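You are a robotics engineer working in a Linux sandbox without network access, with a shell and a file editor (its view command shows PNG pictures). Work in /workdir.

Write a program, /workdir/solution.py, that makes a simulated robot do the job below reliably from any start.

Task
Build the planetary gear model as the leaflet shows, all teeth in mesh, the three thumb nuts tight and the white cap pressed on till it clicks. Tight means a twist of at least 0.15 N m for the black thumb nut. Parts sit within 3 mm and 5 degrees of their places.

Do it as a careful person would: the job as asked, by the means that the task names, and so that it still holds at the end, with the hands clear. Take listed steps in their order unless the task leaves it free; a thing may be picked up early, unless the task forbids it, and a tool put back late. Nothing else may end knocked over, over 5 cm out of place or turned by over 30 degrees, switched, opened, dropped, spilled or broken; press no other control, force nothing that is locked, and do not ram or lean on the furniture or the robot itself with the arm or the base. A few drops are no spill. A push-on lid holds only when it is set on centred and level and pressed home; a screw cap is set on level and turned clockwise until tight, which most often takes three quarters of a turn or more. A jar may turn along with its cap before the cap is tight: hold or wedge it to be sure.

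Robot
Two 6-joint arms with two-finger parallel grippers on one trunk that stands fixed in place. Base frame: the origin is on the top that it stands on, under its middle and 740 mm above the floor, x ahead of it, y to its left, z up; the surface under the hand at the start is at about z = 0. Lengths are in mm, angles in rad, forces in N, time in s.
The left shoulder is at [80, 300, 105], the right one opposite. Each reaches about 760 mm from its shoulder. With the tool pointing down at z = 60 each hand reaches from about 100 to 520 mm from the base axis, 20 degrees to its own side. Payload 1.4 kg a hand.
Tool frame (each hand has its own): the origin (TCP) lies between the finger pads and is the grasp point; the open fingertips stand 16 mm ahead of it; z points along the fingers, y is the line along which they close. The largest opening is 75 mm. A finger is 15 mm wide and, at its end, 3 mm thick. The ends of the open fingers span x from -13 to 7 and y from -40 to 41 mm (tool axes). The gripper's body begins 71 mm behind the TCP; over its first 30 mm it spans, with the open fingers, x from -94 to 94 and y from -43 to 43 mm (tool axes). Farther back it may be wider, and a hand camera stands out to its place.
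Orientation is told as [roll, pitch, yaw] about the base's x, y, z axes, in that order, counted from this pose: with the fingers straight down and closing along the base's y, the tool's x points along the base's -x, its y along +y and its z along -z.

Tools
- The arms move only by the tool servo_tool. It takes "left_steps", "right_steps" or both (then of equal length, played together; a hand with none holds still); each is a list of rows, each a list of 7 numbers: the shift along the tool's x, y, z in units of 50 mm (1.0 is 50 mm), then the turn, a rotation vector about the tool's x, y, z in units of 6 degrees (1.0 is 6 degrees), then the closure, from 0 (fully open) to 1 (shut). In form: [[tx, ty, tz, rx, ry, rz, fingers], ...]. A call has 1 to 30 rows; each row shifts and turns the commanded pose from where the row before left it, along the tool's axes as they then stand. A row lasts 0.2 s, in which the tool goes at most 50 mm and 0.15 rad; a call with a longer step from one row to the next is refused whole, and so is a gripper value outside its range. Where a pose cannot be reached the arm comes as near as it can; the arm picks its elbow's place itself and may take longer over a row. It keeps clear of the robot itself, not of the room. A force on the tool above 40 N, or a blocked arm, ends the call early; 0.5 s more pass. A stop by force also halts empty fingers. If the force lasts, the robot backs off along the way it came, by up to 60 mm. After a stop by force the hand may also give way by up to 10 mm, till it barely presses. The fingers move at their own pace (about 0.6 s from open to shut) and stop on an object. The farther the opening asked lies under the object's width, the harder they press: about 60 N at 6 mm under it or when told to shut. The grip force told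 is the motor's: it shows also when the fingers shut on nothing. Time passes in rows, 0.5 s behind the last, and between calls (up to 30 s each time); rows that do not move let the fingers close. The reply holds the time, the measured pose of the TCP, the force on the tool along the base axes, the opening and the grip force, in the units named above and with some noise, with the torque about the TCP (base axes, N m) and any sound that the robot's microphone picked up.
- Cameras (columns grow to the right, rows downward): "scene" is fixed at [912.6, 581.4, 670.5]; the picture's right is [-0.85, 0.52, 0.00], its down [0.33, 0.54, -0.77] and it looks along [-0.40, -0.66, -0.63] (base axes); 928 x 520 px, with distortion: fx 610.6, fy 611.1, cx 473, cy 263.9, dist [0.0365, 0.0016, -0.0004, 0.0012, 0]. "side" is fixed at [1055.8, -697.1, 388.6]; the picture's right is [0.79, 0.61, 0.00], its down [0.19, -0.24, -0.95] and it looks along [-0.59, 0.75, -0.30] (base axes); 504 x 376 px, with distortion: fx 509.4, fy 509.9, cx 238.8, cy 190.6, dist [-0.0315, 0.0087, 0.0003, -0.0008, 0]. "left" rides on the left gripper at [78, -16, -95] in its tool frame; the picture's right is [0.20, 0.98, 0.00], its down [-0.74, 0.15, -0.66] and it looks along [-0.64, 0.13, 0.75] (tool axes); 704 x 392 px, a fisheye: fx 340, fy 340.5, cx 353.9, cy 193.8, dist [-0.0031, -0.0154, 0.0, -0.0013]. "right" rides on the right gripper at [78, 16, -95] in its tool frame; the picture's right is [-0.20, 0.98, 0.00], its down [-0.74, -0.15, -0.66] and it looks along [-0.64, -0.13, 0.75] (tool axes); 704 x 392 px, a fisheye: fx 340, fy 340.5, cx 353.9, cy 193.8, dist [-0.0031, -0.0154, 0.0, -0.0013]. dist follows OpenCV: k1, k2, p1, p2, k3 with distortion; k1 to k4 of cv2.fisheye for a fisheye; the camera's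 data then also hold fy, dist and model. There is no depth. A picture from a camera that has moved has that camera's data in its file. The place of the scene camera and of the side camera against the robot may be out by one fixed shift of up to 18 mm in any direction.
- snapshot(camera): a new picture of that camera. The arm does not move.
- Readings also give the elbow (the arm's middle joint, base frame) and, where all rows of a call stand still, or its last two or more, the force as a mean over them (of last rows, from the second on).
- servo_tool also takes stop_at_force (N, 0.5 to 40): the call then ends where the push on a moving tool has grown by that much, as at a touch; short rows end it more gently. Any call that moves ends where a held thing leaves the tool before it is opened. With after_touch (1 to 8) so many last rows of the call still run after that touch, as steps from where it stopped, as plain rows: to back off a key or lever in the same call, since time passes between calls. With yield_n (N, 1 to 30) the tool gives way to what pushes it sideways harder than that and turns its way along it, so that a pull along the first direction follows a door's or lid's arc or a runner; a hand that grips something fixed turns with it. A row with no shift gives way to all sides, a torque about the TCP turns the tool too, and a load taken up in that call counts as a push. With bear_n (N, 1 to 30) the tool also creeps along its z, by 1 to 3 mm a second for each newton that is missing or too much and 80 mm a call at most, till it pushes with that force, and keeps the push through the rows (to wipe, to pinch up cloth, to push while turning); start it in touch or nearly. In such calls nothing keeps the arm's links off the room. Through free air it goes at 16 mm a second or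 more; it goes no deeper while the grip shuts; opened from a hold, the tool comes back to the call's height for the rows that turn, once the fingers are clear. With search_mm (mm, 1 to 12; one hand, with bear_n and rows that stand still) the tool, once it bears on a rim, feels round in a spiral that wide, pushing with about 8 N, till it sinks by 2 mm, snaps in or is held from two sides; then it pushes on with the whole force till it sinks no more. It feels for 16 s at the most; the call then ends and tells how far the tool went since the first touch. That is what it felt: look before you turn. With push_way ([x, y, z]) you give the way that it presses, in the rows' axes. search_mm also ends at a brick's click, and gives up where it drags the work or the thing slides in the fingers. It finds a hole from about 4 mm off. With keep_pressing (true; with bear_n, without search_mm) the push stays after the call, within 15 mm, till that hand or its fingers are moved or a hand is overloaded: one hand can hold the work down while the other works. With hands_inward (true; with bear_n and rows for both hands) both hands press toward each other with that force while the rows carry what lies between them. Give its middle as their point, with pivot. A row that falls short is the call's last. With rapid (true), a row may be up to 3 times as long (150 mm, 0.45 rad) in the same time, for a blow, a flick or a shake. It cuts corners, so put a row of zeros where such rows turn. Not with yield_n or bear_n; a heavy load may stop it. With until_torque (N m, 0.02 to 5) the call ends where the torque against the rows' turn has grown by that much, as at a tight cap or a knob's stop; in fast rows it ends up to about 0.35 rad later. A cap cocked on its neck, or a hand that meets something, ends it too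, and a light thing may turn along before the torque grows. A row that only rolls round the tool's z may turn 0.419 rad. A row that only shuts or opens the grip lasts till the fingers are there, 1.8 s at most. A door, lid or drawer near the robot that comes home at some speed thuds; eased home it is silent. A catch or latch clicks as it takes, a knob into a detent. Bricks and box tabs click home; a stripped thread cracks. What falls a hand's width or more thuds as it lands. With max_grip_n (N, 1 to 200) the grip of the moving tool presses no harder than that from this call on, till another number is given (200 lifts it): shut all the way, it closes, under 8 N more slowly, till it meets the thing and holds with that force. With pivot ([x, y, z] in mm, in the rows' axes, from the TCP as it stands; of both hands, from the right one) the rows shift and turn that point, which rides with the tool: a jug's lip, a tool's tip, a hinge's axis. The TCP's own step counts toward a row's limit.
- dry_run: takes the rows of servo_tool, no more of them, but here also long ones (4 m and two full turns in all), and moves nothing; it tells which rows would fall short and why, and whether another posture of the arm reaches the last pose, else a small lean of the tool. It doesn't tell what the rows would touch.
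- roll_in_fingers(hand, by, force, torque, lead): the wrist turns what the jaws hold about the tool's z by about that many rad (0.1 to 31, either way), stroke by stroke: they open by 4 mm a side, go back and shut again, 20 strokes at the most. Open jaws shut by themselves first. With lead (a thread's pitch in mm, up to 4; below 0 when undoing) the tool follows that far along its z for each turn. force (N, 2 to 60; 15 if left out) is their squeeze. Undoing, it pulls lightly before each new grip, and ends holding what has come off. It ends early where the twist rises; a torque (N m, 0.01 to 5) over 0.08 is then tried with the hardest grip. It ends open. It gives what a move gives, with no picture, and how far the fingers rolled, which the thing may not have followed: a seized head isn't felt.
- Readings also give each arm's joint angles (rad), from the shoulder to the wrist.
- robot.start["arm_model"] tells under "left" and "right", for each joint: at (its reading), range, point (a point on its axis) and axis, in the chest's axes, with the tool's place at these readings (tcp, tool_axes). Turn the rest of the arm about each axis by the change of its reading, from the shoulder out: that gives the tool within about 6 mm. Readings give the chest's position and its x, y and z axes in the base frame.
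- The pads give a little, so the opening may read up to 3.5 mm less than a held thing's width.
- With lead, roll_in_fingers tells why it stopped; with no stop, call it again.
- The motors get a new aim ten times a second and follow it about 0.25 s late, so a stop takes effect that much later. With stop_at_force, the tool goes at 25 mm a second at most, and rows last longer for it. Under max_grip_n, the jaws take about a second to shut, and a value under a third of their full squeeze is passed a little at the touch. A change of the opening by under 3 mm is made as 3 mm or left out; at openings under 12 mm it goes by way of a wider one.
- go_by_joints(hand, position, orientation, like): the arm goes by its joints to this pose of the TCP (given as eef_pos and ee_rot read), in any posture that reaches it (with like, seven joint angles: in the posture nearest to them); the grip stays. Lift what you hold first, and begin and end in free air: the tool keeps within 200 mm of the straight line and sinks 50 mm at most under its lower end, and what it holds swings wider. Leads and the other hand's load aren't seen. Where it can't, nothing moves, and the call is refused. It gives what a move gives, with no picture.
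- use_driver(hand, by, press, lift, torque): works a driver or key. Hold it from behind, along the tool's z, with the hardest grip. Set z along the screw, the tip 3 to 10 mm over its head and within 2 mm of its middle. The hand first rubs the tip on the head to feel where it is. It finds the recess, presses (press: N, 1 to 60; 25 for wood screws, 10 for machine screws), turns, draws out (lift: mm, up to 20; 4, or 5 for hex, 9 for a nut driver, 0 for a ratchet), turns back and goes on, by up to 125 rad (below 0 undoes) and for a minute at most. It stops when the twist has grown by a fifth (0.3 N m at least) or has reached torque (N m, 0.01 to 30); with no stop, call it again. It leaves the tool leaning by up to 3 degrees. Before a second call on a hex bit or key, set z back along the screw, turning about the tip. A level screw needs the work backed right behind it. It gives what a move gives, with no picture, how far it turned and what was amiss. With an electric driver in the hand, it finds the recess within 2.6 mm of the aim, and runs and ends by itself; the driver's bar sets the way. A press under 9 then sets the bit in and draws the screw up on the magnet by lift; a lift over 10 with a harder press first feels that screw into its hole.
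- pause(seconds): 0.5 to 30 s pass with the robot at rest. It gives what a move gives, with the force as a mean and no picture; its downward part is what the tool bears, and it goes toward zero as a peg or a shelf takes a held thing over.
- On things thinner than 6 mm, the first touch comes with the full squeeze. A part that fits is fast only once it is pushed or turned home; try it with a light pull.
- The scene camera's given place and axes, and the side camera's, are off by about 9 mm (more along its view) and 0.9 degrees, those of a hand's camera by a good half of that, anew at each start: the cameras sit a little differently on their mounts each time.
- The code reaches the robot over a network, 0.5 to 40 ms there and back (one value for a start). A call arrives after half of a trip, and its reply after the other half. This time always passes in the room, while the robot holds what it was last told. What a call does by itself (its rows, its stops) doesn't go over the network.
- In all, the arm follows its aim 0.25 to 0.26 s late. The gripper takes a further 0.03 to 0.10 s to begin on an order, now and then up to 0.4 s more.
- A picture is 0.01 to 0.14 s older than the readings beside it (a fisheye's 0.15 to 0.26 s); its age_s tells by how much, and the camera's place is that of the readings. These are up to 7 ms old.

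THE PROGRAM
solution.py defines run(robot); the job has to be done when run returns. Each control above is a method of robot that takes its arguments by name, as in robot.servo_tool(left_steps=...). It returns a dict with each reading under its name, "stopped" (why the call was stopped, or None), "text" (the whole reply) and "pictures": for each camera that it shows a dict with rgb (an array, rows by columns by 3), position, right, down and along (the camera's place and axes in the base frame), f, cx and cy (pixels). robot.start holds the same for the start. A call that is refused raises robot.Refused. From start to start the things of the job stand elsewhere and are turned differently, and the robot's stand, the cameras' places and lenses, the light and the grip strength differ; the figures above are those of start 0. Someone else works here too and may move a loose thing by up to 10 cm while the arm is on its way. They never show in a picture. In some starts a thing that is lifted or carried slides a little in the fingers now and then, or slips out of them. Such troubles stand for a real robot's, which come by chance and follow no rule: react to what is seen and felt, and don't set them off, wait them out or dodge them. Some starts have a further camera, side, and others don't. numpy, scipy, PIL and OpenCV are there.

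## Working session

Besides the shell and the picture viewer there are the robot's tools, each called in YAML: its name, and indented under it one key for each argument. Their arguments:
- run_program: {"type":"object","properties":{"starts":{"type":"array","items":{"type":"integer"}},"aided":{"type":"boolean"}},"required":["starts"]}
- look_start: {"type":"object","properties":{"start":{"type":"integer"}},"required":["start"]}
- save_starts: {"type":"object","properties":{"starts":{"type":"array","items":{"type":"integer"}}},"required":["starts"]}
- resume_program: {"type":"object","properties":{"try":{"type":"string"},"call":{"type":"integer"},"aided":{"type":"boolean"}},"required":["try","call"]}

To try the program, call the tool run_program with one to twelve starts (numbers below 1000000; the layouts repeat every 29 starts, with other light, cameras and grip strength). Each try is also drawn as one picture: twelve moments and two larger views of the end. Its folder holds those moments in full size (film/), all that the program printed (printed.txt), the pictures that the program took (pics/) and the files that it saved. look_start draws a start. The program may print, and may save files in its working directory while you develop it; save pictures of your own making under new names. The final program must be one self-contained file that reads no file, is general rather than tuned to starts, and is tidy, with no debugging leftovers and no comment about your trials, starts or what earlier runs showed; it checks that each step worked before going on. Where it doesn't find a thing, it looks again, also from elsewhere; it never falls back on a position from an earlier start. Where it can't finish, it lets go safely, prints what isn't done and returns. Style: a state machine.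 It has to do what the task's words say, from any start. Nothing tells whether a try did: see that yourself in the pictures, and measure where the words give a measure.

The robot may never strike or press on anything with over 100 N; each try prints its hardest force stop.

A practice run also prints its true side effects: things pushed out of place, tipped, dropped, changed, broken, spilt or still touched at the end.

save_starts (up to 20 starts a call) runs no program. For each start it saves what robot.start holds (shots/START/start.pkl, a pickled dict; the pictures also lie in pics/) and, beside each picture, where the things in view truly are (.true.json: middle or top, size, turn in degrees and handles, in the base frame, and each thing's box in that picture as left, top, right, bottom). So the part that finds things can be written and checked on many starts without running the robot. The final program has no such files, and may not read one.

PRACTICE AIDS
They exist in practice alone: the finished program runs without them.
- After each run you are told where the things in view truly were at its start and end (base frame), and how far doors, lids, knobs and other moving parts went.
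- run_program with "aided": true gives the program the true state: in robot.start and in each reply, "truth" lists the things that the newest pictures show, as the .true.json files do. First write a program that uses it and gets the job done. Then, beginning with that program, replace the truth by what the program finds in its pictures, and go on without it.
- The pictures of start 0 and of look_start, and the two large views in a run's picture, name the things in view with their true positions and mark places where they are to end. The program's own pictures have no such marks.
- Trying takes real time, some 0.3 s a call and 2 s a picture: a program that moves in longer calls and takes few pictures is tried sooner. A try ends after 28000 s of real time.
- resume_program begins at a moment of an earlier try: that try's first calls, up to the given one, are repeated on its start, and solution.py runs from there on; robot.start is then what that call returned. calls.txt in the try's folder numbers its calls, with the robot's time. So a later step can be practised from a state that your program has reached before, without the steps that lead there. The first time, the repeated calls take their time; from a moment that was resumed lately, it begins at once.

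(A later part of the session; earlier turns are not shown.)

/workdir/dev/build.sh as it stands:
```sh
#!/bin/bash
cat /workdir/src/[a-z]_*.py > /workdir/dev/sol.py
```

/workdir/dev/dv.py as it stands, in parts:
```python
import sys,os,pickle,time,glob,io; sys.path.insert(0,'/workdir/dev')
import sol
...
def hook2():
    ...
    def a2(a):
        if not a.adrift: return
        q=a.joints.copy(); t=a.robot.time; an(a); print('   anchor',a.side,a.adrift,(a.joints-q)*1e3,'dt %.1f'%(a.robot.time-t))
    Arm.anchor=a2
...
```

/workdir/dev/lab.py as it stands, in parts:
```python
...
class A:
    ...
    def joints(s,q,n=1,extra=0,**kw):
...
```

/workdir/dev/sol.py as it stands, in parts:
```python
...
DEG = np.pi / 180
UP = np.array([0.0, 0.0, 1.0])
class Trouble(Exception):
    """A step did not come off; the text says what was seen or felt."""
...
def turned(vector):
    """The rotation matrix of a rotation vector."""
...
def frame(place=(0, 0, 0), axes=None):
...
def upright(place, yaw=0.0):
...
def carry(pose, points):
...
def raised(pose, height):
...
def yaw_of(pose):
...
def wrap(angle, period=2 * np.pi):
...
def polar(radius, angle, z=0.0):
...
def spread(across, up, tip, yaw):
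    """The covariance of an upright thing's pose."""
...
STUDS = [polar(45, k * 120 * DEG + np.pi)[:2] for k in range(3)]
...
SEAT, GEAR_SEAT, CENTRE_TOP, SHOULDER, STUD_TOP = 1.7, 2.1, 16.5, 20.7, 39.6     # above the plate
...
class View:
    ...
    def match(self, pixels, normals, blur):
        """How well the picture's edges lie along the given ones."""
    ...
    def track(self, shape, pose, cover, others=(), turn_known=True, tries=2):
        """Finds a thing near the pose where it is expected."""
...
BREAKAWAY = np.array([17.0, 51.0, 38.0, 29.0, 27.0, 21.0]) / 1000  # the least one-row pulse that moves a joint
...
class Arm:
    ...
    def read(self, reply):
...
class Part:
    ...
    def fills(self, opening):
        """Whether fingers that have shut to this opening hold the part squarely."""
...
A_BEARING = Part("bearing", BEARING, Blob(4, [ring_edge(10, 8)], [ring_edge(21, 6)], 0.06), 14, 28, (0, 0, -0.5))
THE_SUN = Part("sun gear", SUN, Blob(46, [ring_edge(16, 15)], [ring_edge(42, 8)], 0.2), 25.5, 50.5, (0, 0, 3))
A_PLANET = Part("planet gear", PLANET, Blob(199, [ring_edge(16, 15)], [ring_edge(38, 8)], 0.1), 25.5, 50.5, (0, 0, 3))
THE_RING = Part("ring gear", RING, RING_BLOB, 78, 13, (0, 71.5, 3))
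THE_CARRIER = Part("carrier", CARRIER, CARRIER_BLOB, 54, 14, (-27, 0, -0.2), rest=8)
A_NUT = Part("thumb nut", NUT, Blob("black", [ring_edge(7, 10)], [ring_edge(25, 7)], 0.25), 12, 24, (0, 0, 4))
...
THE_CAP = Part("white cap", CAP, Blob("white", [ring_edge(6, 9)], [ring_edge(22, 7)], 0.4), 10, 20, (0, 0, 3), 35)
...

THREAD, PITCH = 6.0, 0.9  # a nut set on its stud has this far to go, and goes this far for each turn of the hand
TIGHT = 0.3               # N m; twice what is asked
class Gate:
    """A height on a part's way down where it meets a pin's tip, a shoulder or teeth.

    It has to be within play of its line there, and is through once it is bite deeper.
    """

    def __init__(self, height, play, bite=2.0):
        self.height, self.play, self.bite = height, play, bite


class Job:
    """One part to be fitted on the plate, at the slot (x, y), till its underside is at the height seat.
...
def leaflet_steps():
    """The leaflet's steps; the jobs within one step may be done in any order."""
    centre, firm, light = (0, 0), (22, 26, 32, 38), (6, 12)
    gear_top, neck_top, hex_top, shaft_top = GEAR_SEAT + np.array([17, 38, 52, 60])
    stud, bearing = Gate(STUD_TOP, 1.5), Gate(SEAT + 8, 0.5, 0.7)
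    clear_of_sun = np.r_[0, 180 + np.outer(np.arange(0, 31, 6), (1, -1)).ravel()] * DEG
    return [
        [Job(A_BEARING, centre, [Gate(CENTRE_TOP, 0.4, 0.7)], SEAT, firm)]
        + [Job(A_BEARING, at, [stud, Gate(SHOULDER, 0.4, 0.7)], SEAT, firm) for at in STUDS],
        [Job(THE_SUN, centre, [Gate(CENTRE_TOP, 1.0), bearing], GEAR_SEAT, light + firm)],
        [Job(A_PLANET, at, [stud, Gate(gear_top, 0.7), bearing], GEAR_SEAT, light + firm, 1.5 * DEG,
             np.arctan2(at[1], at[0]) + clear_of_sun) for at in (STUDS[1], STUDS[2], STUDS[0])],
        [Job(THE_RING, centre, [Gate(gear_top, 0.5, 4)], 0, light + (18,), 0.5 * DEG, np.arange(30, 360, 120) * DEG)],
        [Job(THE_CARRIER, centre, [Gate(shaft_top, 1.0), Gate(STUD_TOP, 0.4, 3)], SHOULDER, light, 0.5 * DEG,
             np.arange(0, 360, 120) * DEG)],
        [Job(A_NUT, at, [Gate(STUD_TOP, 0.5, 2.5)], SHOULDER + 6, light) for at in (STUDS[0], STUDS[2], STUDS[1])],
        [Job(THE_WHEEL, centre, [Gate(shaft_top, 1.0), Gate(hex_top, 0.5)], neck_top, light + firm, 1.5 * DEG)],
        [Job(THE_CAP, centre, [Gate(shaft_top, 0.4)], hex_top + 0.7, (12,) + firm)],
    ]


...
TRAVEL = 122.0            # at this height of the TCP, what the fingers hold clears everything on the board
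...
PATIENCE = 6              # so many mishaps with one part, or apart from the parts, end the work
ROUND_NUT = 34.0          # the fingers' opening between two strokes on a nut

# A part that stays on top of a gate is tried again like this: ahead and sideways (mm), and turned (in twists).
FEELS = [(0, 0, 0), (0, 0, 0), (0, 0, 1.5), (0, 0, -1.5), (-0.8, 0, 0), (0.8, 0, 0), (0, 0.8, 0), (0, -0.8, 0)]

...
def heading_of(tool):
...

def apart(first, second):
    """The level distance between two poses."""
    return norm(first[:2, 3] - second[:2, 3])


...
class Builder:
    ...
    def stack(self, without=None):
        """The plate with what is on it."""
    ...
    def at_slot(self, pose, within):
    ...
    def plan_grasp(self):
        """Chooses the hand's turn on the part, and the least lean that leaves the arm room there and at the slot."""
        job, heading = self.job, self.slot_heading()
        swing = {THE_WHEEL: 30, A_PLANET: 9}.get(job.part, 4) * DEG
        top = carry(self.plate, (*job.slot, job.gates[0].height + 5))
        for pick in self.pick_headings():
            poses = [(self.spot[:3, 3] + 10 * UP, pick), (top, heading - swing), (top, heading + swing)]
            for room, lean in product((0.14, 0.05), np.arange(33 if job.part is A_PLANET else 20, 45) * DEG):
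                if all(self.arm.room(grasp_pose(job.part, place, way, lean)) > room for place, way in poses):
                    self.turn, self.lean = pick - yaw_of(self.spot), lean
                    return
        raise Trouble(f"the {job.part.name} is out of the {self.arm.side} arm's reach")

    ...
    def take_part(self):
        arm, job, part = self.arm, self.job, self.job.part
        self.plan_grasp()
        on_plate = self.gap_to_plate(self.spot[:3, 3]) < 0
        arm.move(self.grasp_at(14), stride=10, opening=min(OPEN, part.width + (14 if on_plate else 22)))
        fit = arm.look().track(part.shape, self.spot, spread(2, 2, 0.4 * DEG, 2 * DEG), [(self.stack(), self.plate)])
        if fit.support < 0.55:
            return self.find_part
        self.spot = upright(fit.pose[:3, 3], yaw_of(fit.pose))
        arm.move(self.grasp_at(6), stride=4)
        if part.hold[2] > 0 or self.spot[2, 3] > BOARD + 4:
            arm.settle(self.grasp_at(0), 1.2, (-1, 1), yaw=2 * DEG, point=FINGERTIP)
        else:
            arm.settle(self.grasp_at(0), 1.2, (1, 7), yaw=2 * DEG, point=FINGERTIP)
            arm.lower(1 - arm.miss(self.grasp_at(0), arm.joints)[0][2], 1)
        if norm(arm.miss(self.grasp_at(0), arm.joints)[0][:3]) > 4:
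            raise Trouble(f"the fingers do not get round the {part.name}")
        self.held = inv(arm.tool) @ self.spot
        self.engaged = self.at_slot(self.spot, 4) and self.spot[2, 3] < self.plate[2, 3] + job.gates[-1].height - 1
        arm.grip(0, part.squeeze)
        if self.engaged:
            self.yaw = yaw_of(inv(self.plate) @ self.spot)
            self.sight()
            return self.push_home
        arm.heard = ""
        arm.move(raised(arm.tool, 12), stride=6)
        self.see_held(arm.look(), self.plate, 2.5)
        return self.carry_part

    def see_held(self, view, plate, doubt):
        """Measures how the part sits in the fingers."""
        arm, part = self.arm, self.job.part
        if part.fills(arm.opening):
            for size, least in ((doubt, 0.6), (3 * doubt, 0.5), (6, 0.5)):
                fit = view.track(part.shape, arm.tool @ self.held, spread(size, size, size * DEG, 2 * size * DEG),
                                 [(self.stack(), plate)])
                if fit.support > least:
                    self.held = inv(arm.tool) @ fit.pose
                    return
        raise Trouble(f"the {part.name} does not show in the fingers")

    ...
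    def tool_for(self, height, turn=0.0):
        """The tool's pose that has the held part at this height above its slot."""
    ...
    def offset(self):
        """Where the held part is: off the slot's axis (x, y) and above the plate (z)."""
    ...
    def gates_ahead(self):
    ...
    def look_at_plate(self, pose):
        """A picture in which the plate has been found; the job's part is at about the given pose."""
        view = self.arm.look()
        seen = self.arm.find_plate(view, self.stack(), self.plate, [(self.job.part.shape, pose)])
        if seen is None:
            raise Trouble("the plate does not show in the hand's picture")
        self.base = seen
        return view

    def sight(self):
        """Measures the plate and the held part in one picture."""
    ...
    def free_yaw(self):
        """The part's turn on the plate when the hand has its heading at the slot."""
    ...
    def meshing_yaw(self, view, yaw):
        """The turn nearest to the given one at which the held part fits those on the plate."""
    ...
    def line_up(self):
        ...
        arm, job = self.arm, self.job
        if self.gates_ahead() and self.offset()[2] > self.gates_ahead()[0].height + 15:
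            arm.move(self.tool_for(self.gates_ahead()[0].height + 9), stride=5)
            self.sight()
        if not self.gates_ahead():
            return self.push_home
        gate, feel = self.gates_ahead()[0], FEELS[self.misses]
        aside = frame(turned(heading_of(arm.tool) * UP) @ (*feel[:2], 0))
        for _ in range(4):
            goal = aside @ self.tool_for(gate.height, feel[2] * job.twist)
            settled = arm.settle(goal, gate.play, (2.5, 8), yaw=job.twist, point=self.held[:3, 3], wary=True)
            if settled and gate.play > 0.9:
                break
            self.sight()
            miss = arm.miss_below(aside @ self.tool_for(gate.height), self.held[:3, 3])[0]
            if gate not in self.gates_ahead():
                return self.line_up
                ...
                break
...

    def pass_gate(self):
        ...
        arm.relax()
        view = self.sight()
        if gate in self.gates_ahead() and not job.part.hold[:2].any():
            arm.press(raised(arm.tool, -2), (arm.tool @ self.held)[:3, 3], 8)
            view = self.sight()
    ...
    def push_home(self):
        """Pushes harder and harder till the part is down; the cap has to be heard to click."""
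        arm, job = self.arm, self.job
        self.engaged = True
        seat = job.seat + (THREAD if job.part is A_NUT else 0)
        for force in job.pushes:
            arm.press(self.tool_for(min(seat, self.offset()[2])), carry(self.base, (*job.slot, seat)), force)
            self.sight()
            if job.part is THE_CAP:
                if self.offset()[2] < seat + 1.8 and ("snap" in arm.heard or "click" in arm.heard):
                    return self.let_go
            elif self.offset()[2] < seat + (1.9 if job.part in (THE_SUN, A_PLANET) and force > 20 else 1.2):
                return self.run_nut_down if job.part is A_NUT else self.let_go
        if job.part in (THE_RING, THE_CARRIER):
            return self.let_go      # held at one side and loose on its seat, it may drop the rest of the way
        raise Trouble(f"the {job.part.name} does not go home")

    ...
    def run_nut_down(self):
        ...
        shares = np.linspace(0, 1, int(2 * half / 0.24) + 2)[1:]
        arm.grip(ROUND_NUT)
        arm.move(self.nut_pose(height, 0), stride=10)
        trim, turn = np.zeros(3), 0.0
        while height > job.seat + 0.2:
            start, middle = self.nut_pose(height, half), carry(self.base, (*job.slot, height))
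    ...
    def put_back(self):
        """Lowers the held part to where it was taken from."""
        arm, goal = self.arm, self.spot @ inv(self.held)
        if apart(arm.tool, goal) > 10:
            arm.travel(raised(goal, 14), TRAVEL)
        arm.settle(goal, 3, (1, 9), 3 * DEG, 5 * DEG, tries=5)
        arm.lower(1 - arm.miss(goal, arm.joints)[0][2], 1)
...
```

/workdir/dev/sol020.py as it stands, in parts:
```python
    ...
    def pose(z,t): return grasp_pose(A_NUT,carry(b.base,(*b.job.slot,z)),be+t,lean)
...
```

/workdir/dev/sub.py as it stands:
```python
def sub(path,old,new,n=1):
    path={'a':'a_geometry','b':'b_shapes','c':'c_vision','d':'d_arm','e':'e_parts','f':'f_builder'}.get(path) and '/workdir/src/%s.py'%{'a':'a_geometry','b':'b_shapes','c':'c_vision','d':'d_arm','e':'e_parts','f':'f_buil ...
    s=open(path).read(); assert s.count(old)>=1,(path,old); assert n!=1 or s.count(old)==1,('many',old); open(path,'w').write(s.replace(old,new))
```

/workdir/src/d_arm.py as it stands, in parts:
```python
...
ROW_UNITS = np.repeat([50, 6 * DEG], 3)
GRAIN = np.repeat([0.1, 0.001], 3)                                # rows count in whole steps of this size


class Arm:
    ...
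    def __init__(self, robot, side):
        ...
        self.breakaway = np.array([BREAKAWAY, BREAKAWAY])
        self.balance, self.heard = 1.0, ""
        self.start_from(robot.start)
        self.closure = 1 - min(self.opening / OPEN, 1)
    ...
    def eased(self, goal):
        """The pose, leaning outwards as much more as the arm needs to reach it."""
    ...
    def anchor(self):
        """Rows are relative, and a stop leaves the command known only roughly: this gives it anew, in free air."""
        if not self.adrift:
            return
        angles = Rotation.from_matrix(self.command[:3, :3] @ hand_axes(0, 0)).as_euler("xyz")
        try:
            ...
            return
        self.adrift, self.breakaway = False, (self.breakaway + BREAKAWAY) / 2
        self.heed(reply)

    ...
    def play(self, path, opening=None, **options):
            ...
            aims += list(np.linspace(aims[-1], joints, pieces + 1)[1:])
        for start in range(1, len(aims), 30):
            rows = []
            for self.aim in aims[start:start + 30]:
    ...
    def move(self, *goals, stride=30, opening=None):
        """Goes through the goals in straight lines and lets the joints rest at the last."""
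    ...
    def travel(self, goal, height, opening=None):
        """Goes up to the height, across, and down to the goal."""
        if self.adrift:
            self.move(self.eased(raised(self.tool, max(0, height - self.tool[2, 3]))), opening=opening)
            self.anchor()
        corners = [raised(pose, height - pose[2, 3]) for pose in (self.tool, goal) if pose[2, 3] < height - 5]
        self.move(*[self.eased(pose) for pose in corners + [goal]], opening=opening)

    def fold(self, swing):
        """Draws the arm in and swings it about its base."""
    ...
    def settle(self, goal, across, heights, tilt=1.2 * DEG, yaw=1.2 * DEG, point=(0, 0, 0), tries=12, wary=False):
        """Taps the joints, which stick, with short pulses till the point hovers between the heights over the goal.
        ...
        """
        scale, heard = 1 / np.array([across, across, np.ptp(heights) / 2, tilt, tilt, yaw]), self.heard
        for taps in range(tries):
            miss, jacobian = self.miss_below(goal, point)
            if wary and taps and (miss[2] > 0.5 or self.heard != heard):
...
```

View /tmp/m.png

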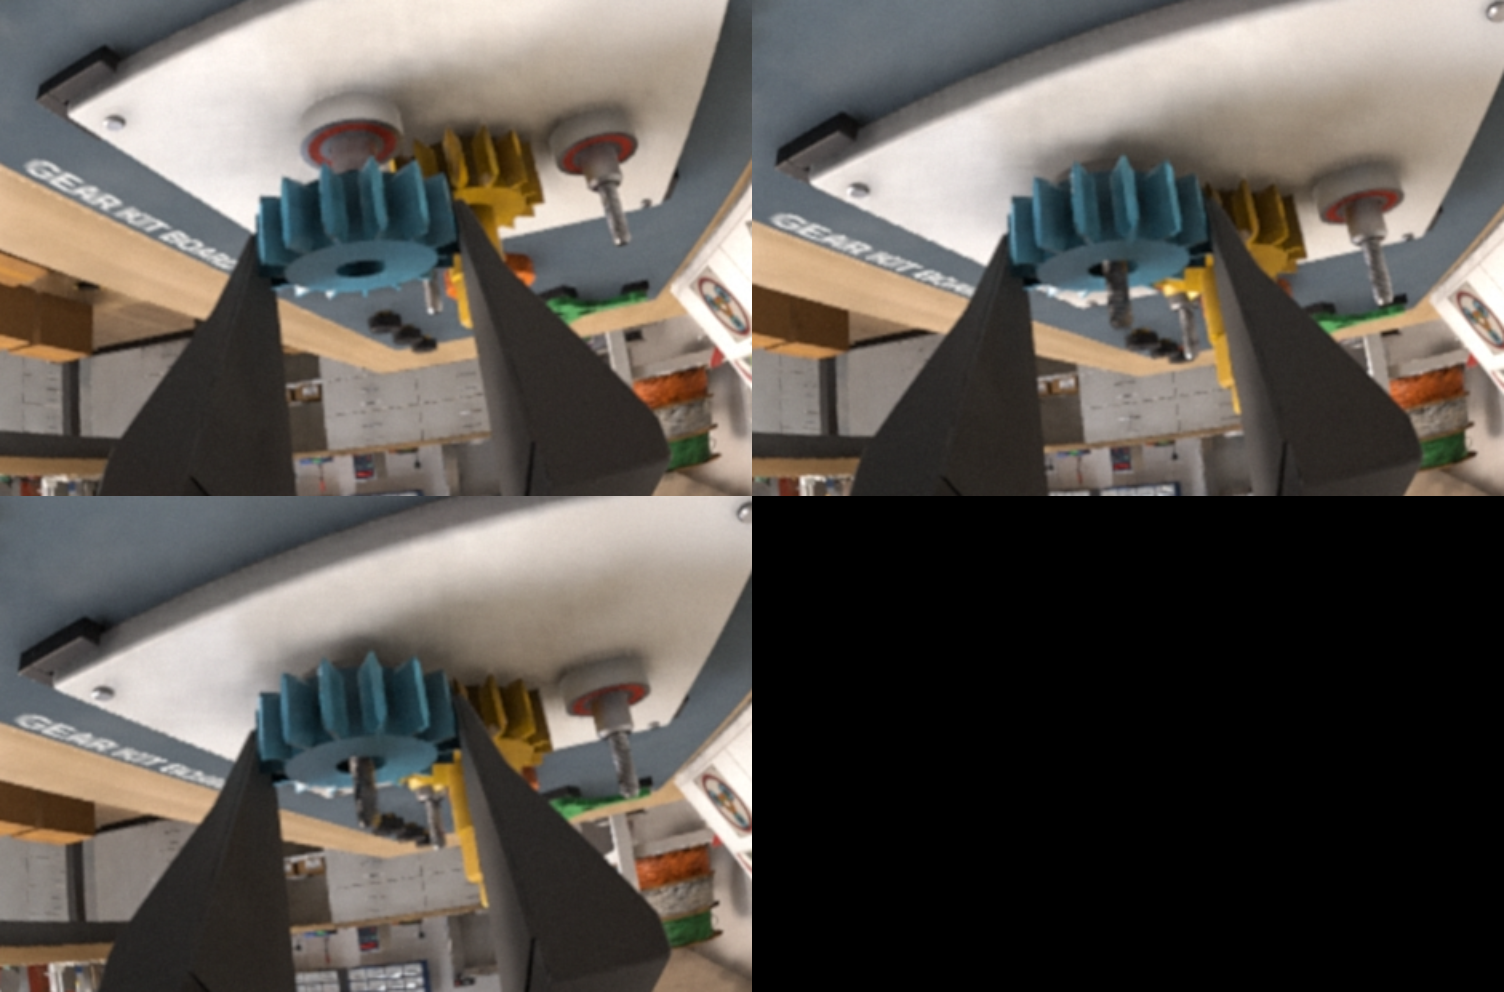

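```bash
cd /workdir; python3 - <<'E'
import sys; sys.path.insert(0,'/workdir/dev')
from sub import sub
# ---- 1: anchoring by count of rows
sub('d','''GRAIN = np.repeat([0.1, 0.001], 3)                                # rows count in whole steps of this size
''','''GRAIN = np.repeat([0.1, 0.001], 3)                                # rows count in whole steps of this size
SURE_ROWS = 60                                                    # over more rows than this the command strays
''')
sub('d','''        self.balance, self.heard = 1.0, ""
''','''        self.balance, self.heard, self.rows = 1.0, "", 0
''')
sub('d','''        """Rows are relative, and a stop leaves the command known only roughly: this gives it anew, in free air."""
        if not self.adrift:
            return
''','''        """Rows are relative, so after many of them or a stop the command is known only roughly: this gives it anew."""
        if not self.adrift and self.rows < SURE_ROWS:
            return
''')
sub('d','''        self.adrift, self.breakaway = False, (self.breakaway + BREAKAWAY) / 2
''','''        if self.adrift:
            self.breakaway = (self.breakaway + BREAKAWAY) / 2
        self.adrift, self.rows = False, 0
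''')
sub('d','''        for start in range(1, len(aims), 30):
''','''        self.rows += len(aims) - 1
        for start in range(1, len(aims), 30):
''')
sub('d','''        self.move(*[self.eased(pose) for pose in corners + [goal]], opening=opening)
''','''        self.move(*[self.eased(pose) for pose in corners + [goal]], opening=opening)
        self.anchor()
''')
sub('d','''        scale, heard = 1 / np.array([across, across, np.ptp(heights) / 2, tilt, tilt, yaw]), self.heard
''','''        scale, heard = 1 / np.array([across, across, np.ptp(heights) / 2, tilt, tilt, yaw]), self.heard
        self.anchor()
''')
sub('f','''                      ROUND_NUT)
            miss = arm.miss(start, arm.joints)[0][:3]
''','''                      ROUND_NUT)
            arm.anchor()
            miss = arm.miss(start, arm.joints)[0][:3]
''')
# ---- 2: the planets' lean
sub('f','''        top = carry(self.plate, (*job.slot, job.gates[0].height + 5))
''','''        top = carry(self.plate, (*job.slot, max(job.gates[0].height, STUD_TOP) + 5))
        askew = abs(wrap(heading - yaw_of(self.plate) - np.arctan2(job.slot[1], job.slot[0]), np.pi)) > 20 * DEG
        leans = np.arange(33 if job.part is A_PLANET and askew else 20, 45) * DEG     # a finger has to clear the sun
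''')
sub('f','''product((0.14, 0.05), np.arange(33 if job.part is A_PLANET else 20, 45) * DEG):''','''product((0.14, 0.05), leans):''')
# ---- 3: the planets' gates
sub('e','''    It has to be within play of its line there, and is through once it is bite deeper.
    """

    def __init__(self, height, play, bite=2.0):
        self.height, self.play, self.bite = height, play, bite
''','''    It has to be within play of its line there, and is through once it is bite deeper. Where teeth
    have to slip into mesh on the way there, they meet lead higher up.
    """

    def __init__(self, height, play, bite=2.0, lead=0.0):
        self.height, self.play, self.bite, self.lead = height, play, bite, lead
''')
sub('e','''THREAD, PITCH =''','''POCKET = 7.3              # the depth of the seat for a bearing in a gear's underside
THREAD, PITCH =''')
sub('e','''    stud, bearing = Gate(STUD_TOP, 1.5), Gate(SEAT + 8, 0.5, 0.7)
''','''    half = (gear_top - (SHOULDER - POCKET)) / 2       # a planet is aimed between the sun's teeth and its shoulder
    planet_gates = [Gate(STUD_TOP - POCKET, 1.5), Gate(gear_top - half, 0.7, half + 1, half)]
''')
sub('e','''[stud, Gate(SHOULDER, 0.4, 0.7)]''','''[Gate(STUD_TOP, 1.5), Gate(SHOULDER, 0.4, 0.7)]''')
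sub('e','''[Gate(CENTRE_TOP, 1.0), bearing]''','''[Gate(CENTRE_TOP, 1.0), Gate(SEAT + 8, 0.5, 0.7)]''')
sub('e','''        [Job(A_PLANET, at, [stud, Gate(gear_top, 0.7), bearing], GEAR_SEAT, light + firm, 1.5 * DEG,
             np.arctan2(at[1], at[0]) + clear_of_sun) for at in (STUDS[1], STUDS[2], STUDS[0])],
''','''        [Job(A_PLANET, at, planet_gates, GEAR_SEAT, light + firm, 1.5 * DEG, np.arctan2(at[1], at[0]) + clear_of_sun)
         for at in (STUDS[1], STUDS[2], STUDS[0])],
''')
sub('f','''        self.engaged = self.at_slot(self.spot, 4) and self.spot[2, 3] < self.plate[2, 3] + job.gates[-1].height - 1
''','''        through = self.plate[2, 3] + job.gates[-1].height - max(job.gates[-1].bite, 1)
        self.engaged = self.at_slot(self.spot, 4) and self.spot[2, 3] < through
''')
sub('f','''        if self.gates_ahead() and self.offset()[2] > self.gates_ahead()[0].height + 15:
            arm.move(self.tool_for(self.gates_ahead()[0].height + 9), stride=5)
            self.sight()
        if not self.gates_ahead():
            return self.push_home
        gate, feel = self.gates_ahead()[0], FEELS[self.misses]
        aside = frame(turned(heading_of(arm.tool) * UP) @ (*feel[:2], 0))
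        for _ in range(4):
            goal = aside @ self.tool_for(gate.height, feel[2] * job.twist)
            settled = arm.settle(goal, gate.play, (2.5, 8), yaw=job.twist, point=self.held[:3, 3], wary=True)
''','''        if not self.gates_ahead():
            return self.push_home
        gate, feel = self.gates_ahead()[0], FEELS[self.misses]
        heights = gate.lead + np.array([2.5, 8])
        if self.offset()[2] > gate.height + heights[1] + 7:
            arm.move(self.tool_for(gate.height + heights[1] + 1), stride=5)
            self.sight()
        aside = frame(turned(heading_of(arm.tool) * UP) @ (*feel[:2], 0))
        for _ in range(4):
            goal = aside @ self.tool_for(gate.height, feel[2] * job.twist)
            settled = arm.settle(goal, gate.play, heights, yaw=job.twist, point=self.held[:3, 3], wary=True)
''')
sub('f','''        if gate in self.gates_ahead() and not job.part.hold[:2].any():
''','''        on_teeth = gate.lead and self.offset()[2] > gate.height
        if gate in self.gates_ahead() and not on_teeth and not job.part.hold[:2].any():    # else it would tip
''')
# ---- 4: depth bias
sub('f','''                fit = view.track(part.shape, arm.tool @ self.held, spread(size, size, size * DEG, 2 * size * DEG),
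                                 [(self.stack(), plate)])
                if fit.support > least:
                    self.held = inv(arm.tool) @ fit.pose
''','''                fit = view.track(part.shape, farther(arm.tool @ self.held, eye, 1 / LOOMING),
                                 spread(size, size, size * DEG, 2 * size * DEG), [(self.stack(), plate)])
                if fit.support > least:
                    self.held = inv(arm.tool) @ farther(fit.pose, eye, LOOMING)
''')
sub('f','''        arm, part = self.arm, self.job.part
        if part.fills(arm.opening):''','''        arm, part, eye = self.arm, self.job.part, view.pose[:3, 3]
        if part.fills(arm.opening):''')
sub('f','''def apart(first, second):''','''def farther(pose, eye, factor):
    return frame((factor - 1) * (pose[:3, 3] - eye)) @ pose


def apart(first, second):''')
sub('f','''ROUND_NUT = 34.0 ''','''LOOMING = 1.005           # a held part is this much farther from the camera than its outline tells
ROUND_NUT = 34.0 ''')
sub('f','''FEELS = [(0, 0, 0), (0, 0, 0), (0, 0, 1.5), (0, 0, -1.5), (-0.8, 0, 0), (0.8, 0, 0), (0, 0.8, 0), (0, -0.8, 0)]''',
'''FEELS = [(0, 0, 0), (0, 0, 0), (-0.6, 0, 0), (0, 0, 1.5), (0, 0, -1.5), (0.6, 0, 0), (0, 0.7, 0), (0, -0.7, 0)]''')
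# ---- 5: a board that has moved; a part that droops
sub('f','''        self.base = seen
        return view
''','''        if apart(seen, self.plate) > 8:     # the board has moved, with all that lies on it
            shift = upright((*seen[:2, 3], self.plate[2, 3]), yaw_of(seen)) @ inv(self.plate)
            self.plate, self.loose = shift @ self.plate, [(part, shift @ spot) for part, spot in self.loose]
        self.base = seen
        return view
''')
sub('f','''        """Lowers the held part to where it was taken from."""
        arm, goal = self.arm, self.spot @ inv(self.held)
        if apart(arm.tool, goal) > 10:
            arm.travel(raised(goal, 14), TRAVEL)
''','''        """Lowers the held part to where it was taken from, drawing back so that one that droops lies down flat."""
        arm, goal = self.arm, self.spot @ inv(self.held)
        if apart(arm.tool, goal) > 10:
            arm.travel(frame(polar(-0.7 * self.job.part.hold[0], heading_of(goal), 55)) @ goal, TRAVEL + 30)
            arm.move(raised(goal, 10), stride=5)
''')
# ---- 6: loose parts are let go early
sub('f','''        """Pushes harder and harder till the part is down; the cap has to be heard to click."""''',
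'''        """Pushes harder and harder till the part is down; the cap has to be heard to click.

        A part that should slide on is first only pushed lightly: once let go, it drops the rest of the way.
        """''')
sub('f','''        for force in job.pushes:
''','''        slides = job.part not in (A_BEARING, A_NUT, THE_CAP)
        for force in job.pushes[:2] if slides and not job.failures else job.pushes:
''')
sub('f','''                if self.offset()[2] < seat + 1.8 and''','''                if self.offset()[2] < seat + 1.6 and''')
sub('f','''            elif self.offset()[2] < seat + (1.9 if job.part in (THE_SUN, A_PLANET) and force > 20 else 1.2):''','''            elif self.offset()[2] < seat + 0.9:''')
sub('f','''        if job.part in (THE_RING, THE_CARRIER):
            return self.let_go      # held at one side and loose on its seat, it may drop the rest of the way
''','''        if slides:
            return self.let_go
''')
sub('/workdir/dev/dv.py','''        if not a.adrift: return
        q=a.joints.copy(); t=a.robot.time; an(a); print('   anchor',a.side,a.adrift,(a.joints-q)*1e3,'dt %.1f'%(a.robot.time-t))''',
'''        if not a.adrift and a.rows<SURE_ROWS: return
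        q=a.joints.copy(); t=a.robot.time; w=(a.adrift,a.rows); an(a); print('    # anchor',a.side,w,(a.joints-q)*1e3,'dt %.1f'%(a.robot.time-t))''')
E
sh dev/build.sh; python3 -c "
import sys; sys.path.insert(0,'dev'); import sol
for s in sol.leaflet_steps(): print(s[0].part.name,[(round(g.height,1),g.play,round(g.bite,1),round(g.lead,1)) for g in s[-1].gates])"; python3 - <<'E'
import re,glob,collections
H=collections.defaultdict(list)
for f in sorted(glob.glob('/workdir/runs/025*/printed.txt')):
    cur=None
    for l in open(f):
        m=re.match(r'## (\d+) (\w+) ?([a-z ]*?) ?(\[.*\])? ?t=',l)
        if m:
            if cur is not None: H[part].append(cur)
            cur=[] if m.group(2)=='push_home' else None; part=m.group(3)
        m=re.match(r'\s+=> \d+ off \[\s*(\S+)\s+(\S+)\s+(\S+?)\s*\].*z (\S+) yaw',l)
        if m and cur is not None: cur.append('%.1f'%(float(m.group(3))))
for p,v in H.items():
    if p in('bearing','thumb nut','carrier'): print(p,' | '.join(' '.join(c) for c in v)[:900])
E
```

```text
bearing [(39.6, 1.5, 2.0, 0.0), (20.7, 0.4, 0.7, 0.0)]
sun gear [(16.5, 1.0, 2.0, 0.0), (9.7, 0.5, 0.7, 0.0)]
planet gear [(32.3, 1.5, 2.0, 0.0), (np.float64(16.2), 0.7, np.float64(3.9), np.float64(2.9))]
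ring gear [(np.float64(19.1), 0.5, 4, 0.0)]
carrier [(np.float64(62.1), 1.0, 2.0, 0.0), (39.6, 0.4, 3, 0.0)]
thumb nut [(39.6, 0.5, 2.5, 0.0)]
hand wheel [(np.float64(62.1), 1.0, 2.0, 0.0), (np.float64(54.1), 0.5, 2.0, 0.0)]
white cap [(np.float64(62.1), 0.4, 2.0, 0.0)]
bearing 2.3 | 1.8 | 2.1 | 2.2 | 2.4 | 2.0 | 1.9 | 2.3 | 2.4 | 2.0 | 1.6 | 2.1 | 2.2 | 2.0 | 2.2 | 1.7 | 2.4 | 1.7 | 2.7 | 1.3 | 2.4 | 1.9 | 1.9 | 1.6 | 2.3 | 1.9 | 1.9 | 2.3 | 2.3 | 1.9 | 2.2 | 1.8
carrier 21.7 | 21.7 | 20.7 | 20.8 | 20.9 | 21.0 | 21.0 | 20.2
thumb nut 33.1 | 32.6 | 32.8 | 33.0 | 32.9 | 32.5 | 32.7 | 32.8 | 32.7 | 32.2 | 32.1 | 31.7 | 32.2 | 32.2 | 34.4 33.1 | 32.8 | 32.8 | 32.4 | 33.1 | 32.9 | 32.4 | 33.0 | 32.9 | 32.3
```

```bash
cd /workdir; python3 - <<'E'
import sys; sys.path.insert(0,'/workdir/dev')
from sub import sub
sub('e','''[Gate(CENTRE_TOP, 1.0), Gate(SEAT + 8, 0.5, 0.7)]''','''[Gate(SEAT + 8, 0.5, 0.7)]''')
sub('f','''            if gate not in self.gates_ahead():
                return self.line_up
''','''            if gate not in self.gates_ahead()[:1]:
                return self.line_up
''')
sub('f','''        gate, feel = self.gates_ahead()[0], FEELS[self.misses]
''','''        self.line_ups += 1
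        if self.line_ups > 3 * len(FEELS):
            raise Trouble(f"the {job.part.name} does not line up")
        gate, feel = self.gates_ahead()[0], FEELS[self.misses]
''')
sub('f','''        self.yaw, self.misses = self.meshing_yaw(view, self.free_yaw()), 0
''','''        self.yaw, self.misses, self.line_ups = self.meshing_yaw(view, self.free_yaw()), 0, 0
''')
sub('f','''        self.misses = self.mishaps = 0
''','''        self.misses = self.line_ups = self.mishaps = 0
''')
E
head -c 0 /dev/null; python3 - <<'E'
p='/workdir/src/a_geometry.py'
s=open(p).read()
doc='''"""Builds the planetary gear model in the leaflet's order.

The white base plate is the anchor: the fixed camera finds it and the loose parts, and each hand's
camera measures the plate and the held part in one picture, so the arms' errors drop out. A part is
lined up by sight over each pin or row of teeth, lowered, pushed home, let go and looked at.
"""
'''
if not s.startswith('"""'): open(p,'w').write(doc+s)
E
sh dev/build.sh; python3 -m pyflakes dev/sol.py 2>&1 | head; awk 'length>120' dev/sol.py | wc -l; cp dev/sol.py dev/sol_026.py; cat solution.py; df -h /workdir | tail -1; du -sh runs
```

```text
python3.13: No module named pyflakes
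5
import sys; sys.path.insert(0,'/workdir/dev')
from dv import *
def run(robot):
    drive(robot,budget=6500)
/dev/vda        252G  7.1G   75G   9% /
5.3G	runs
```

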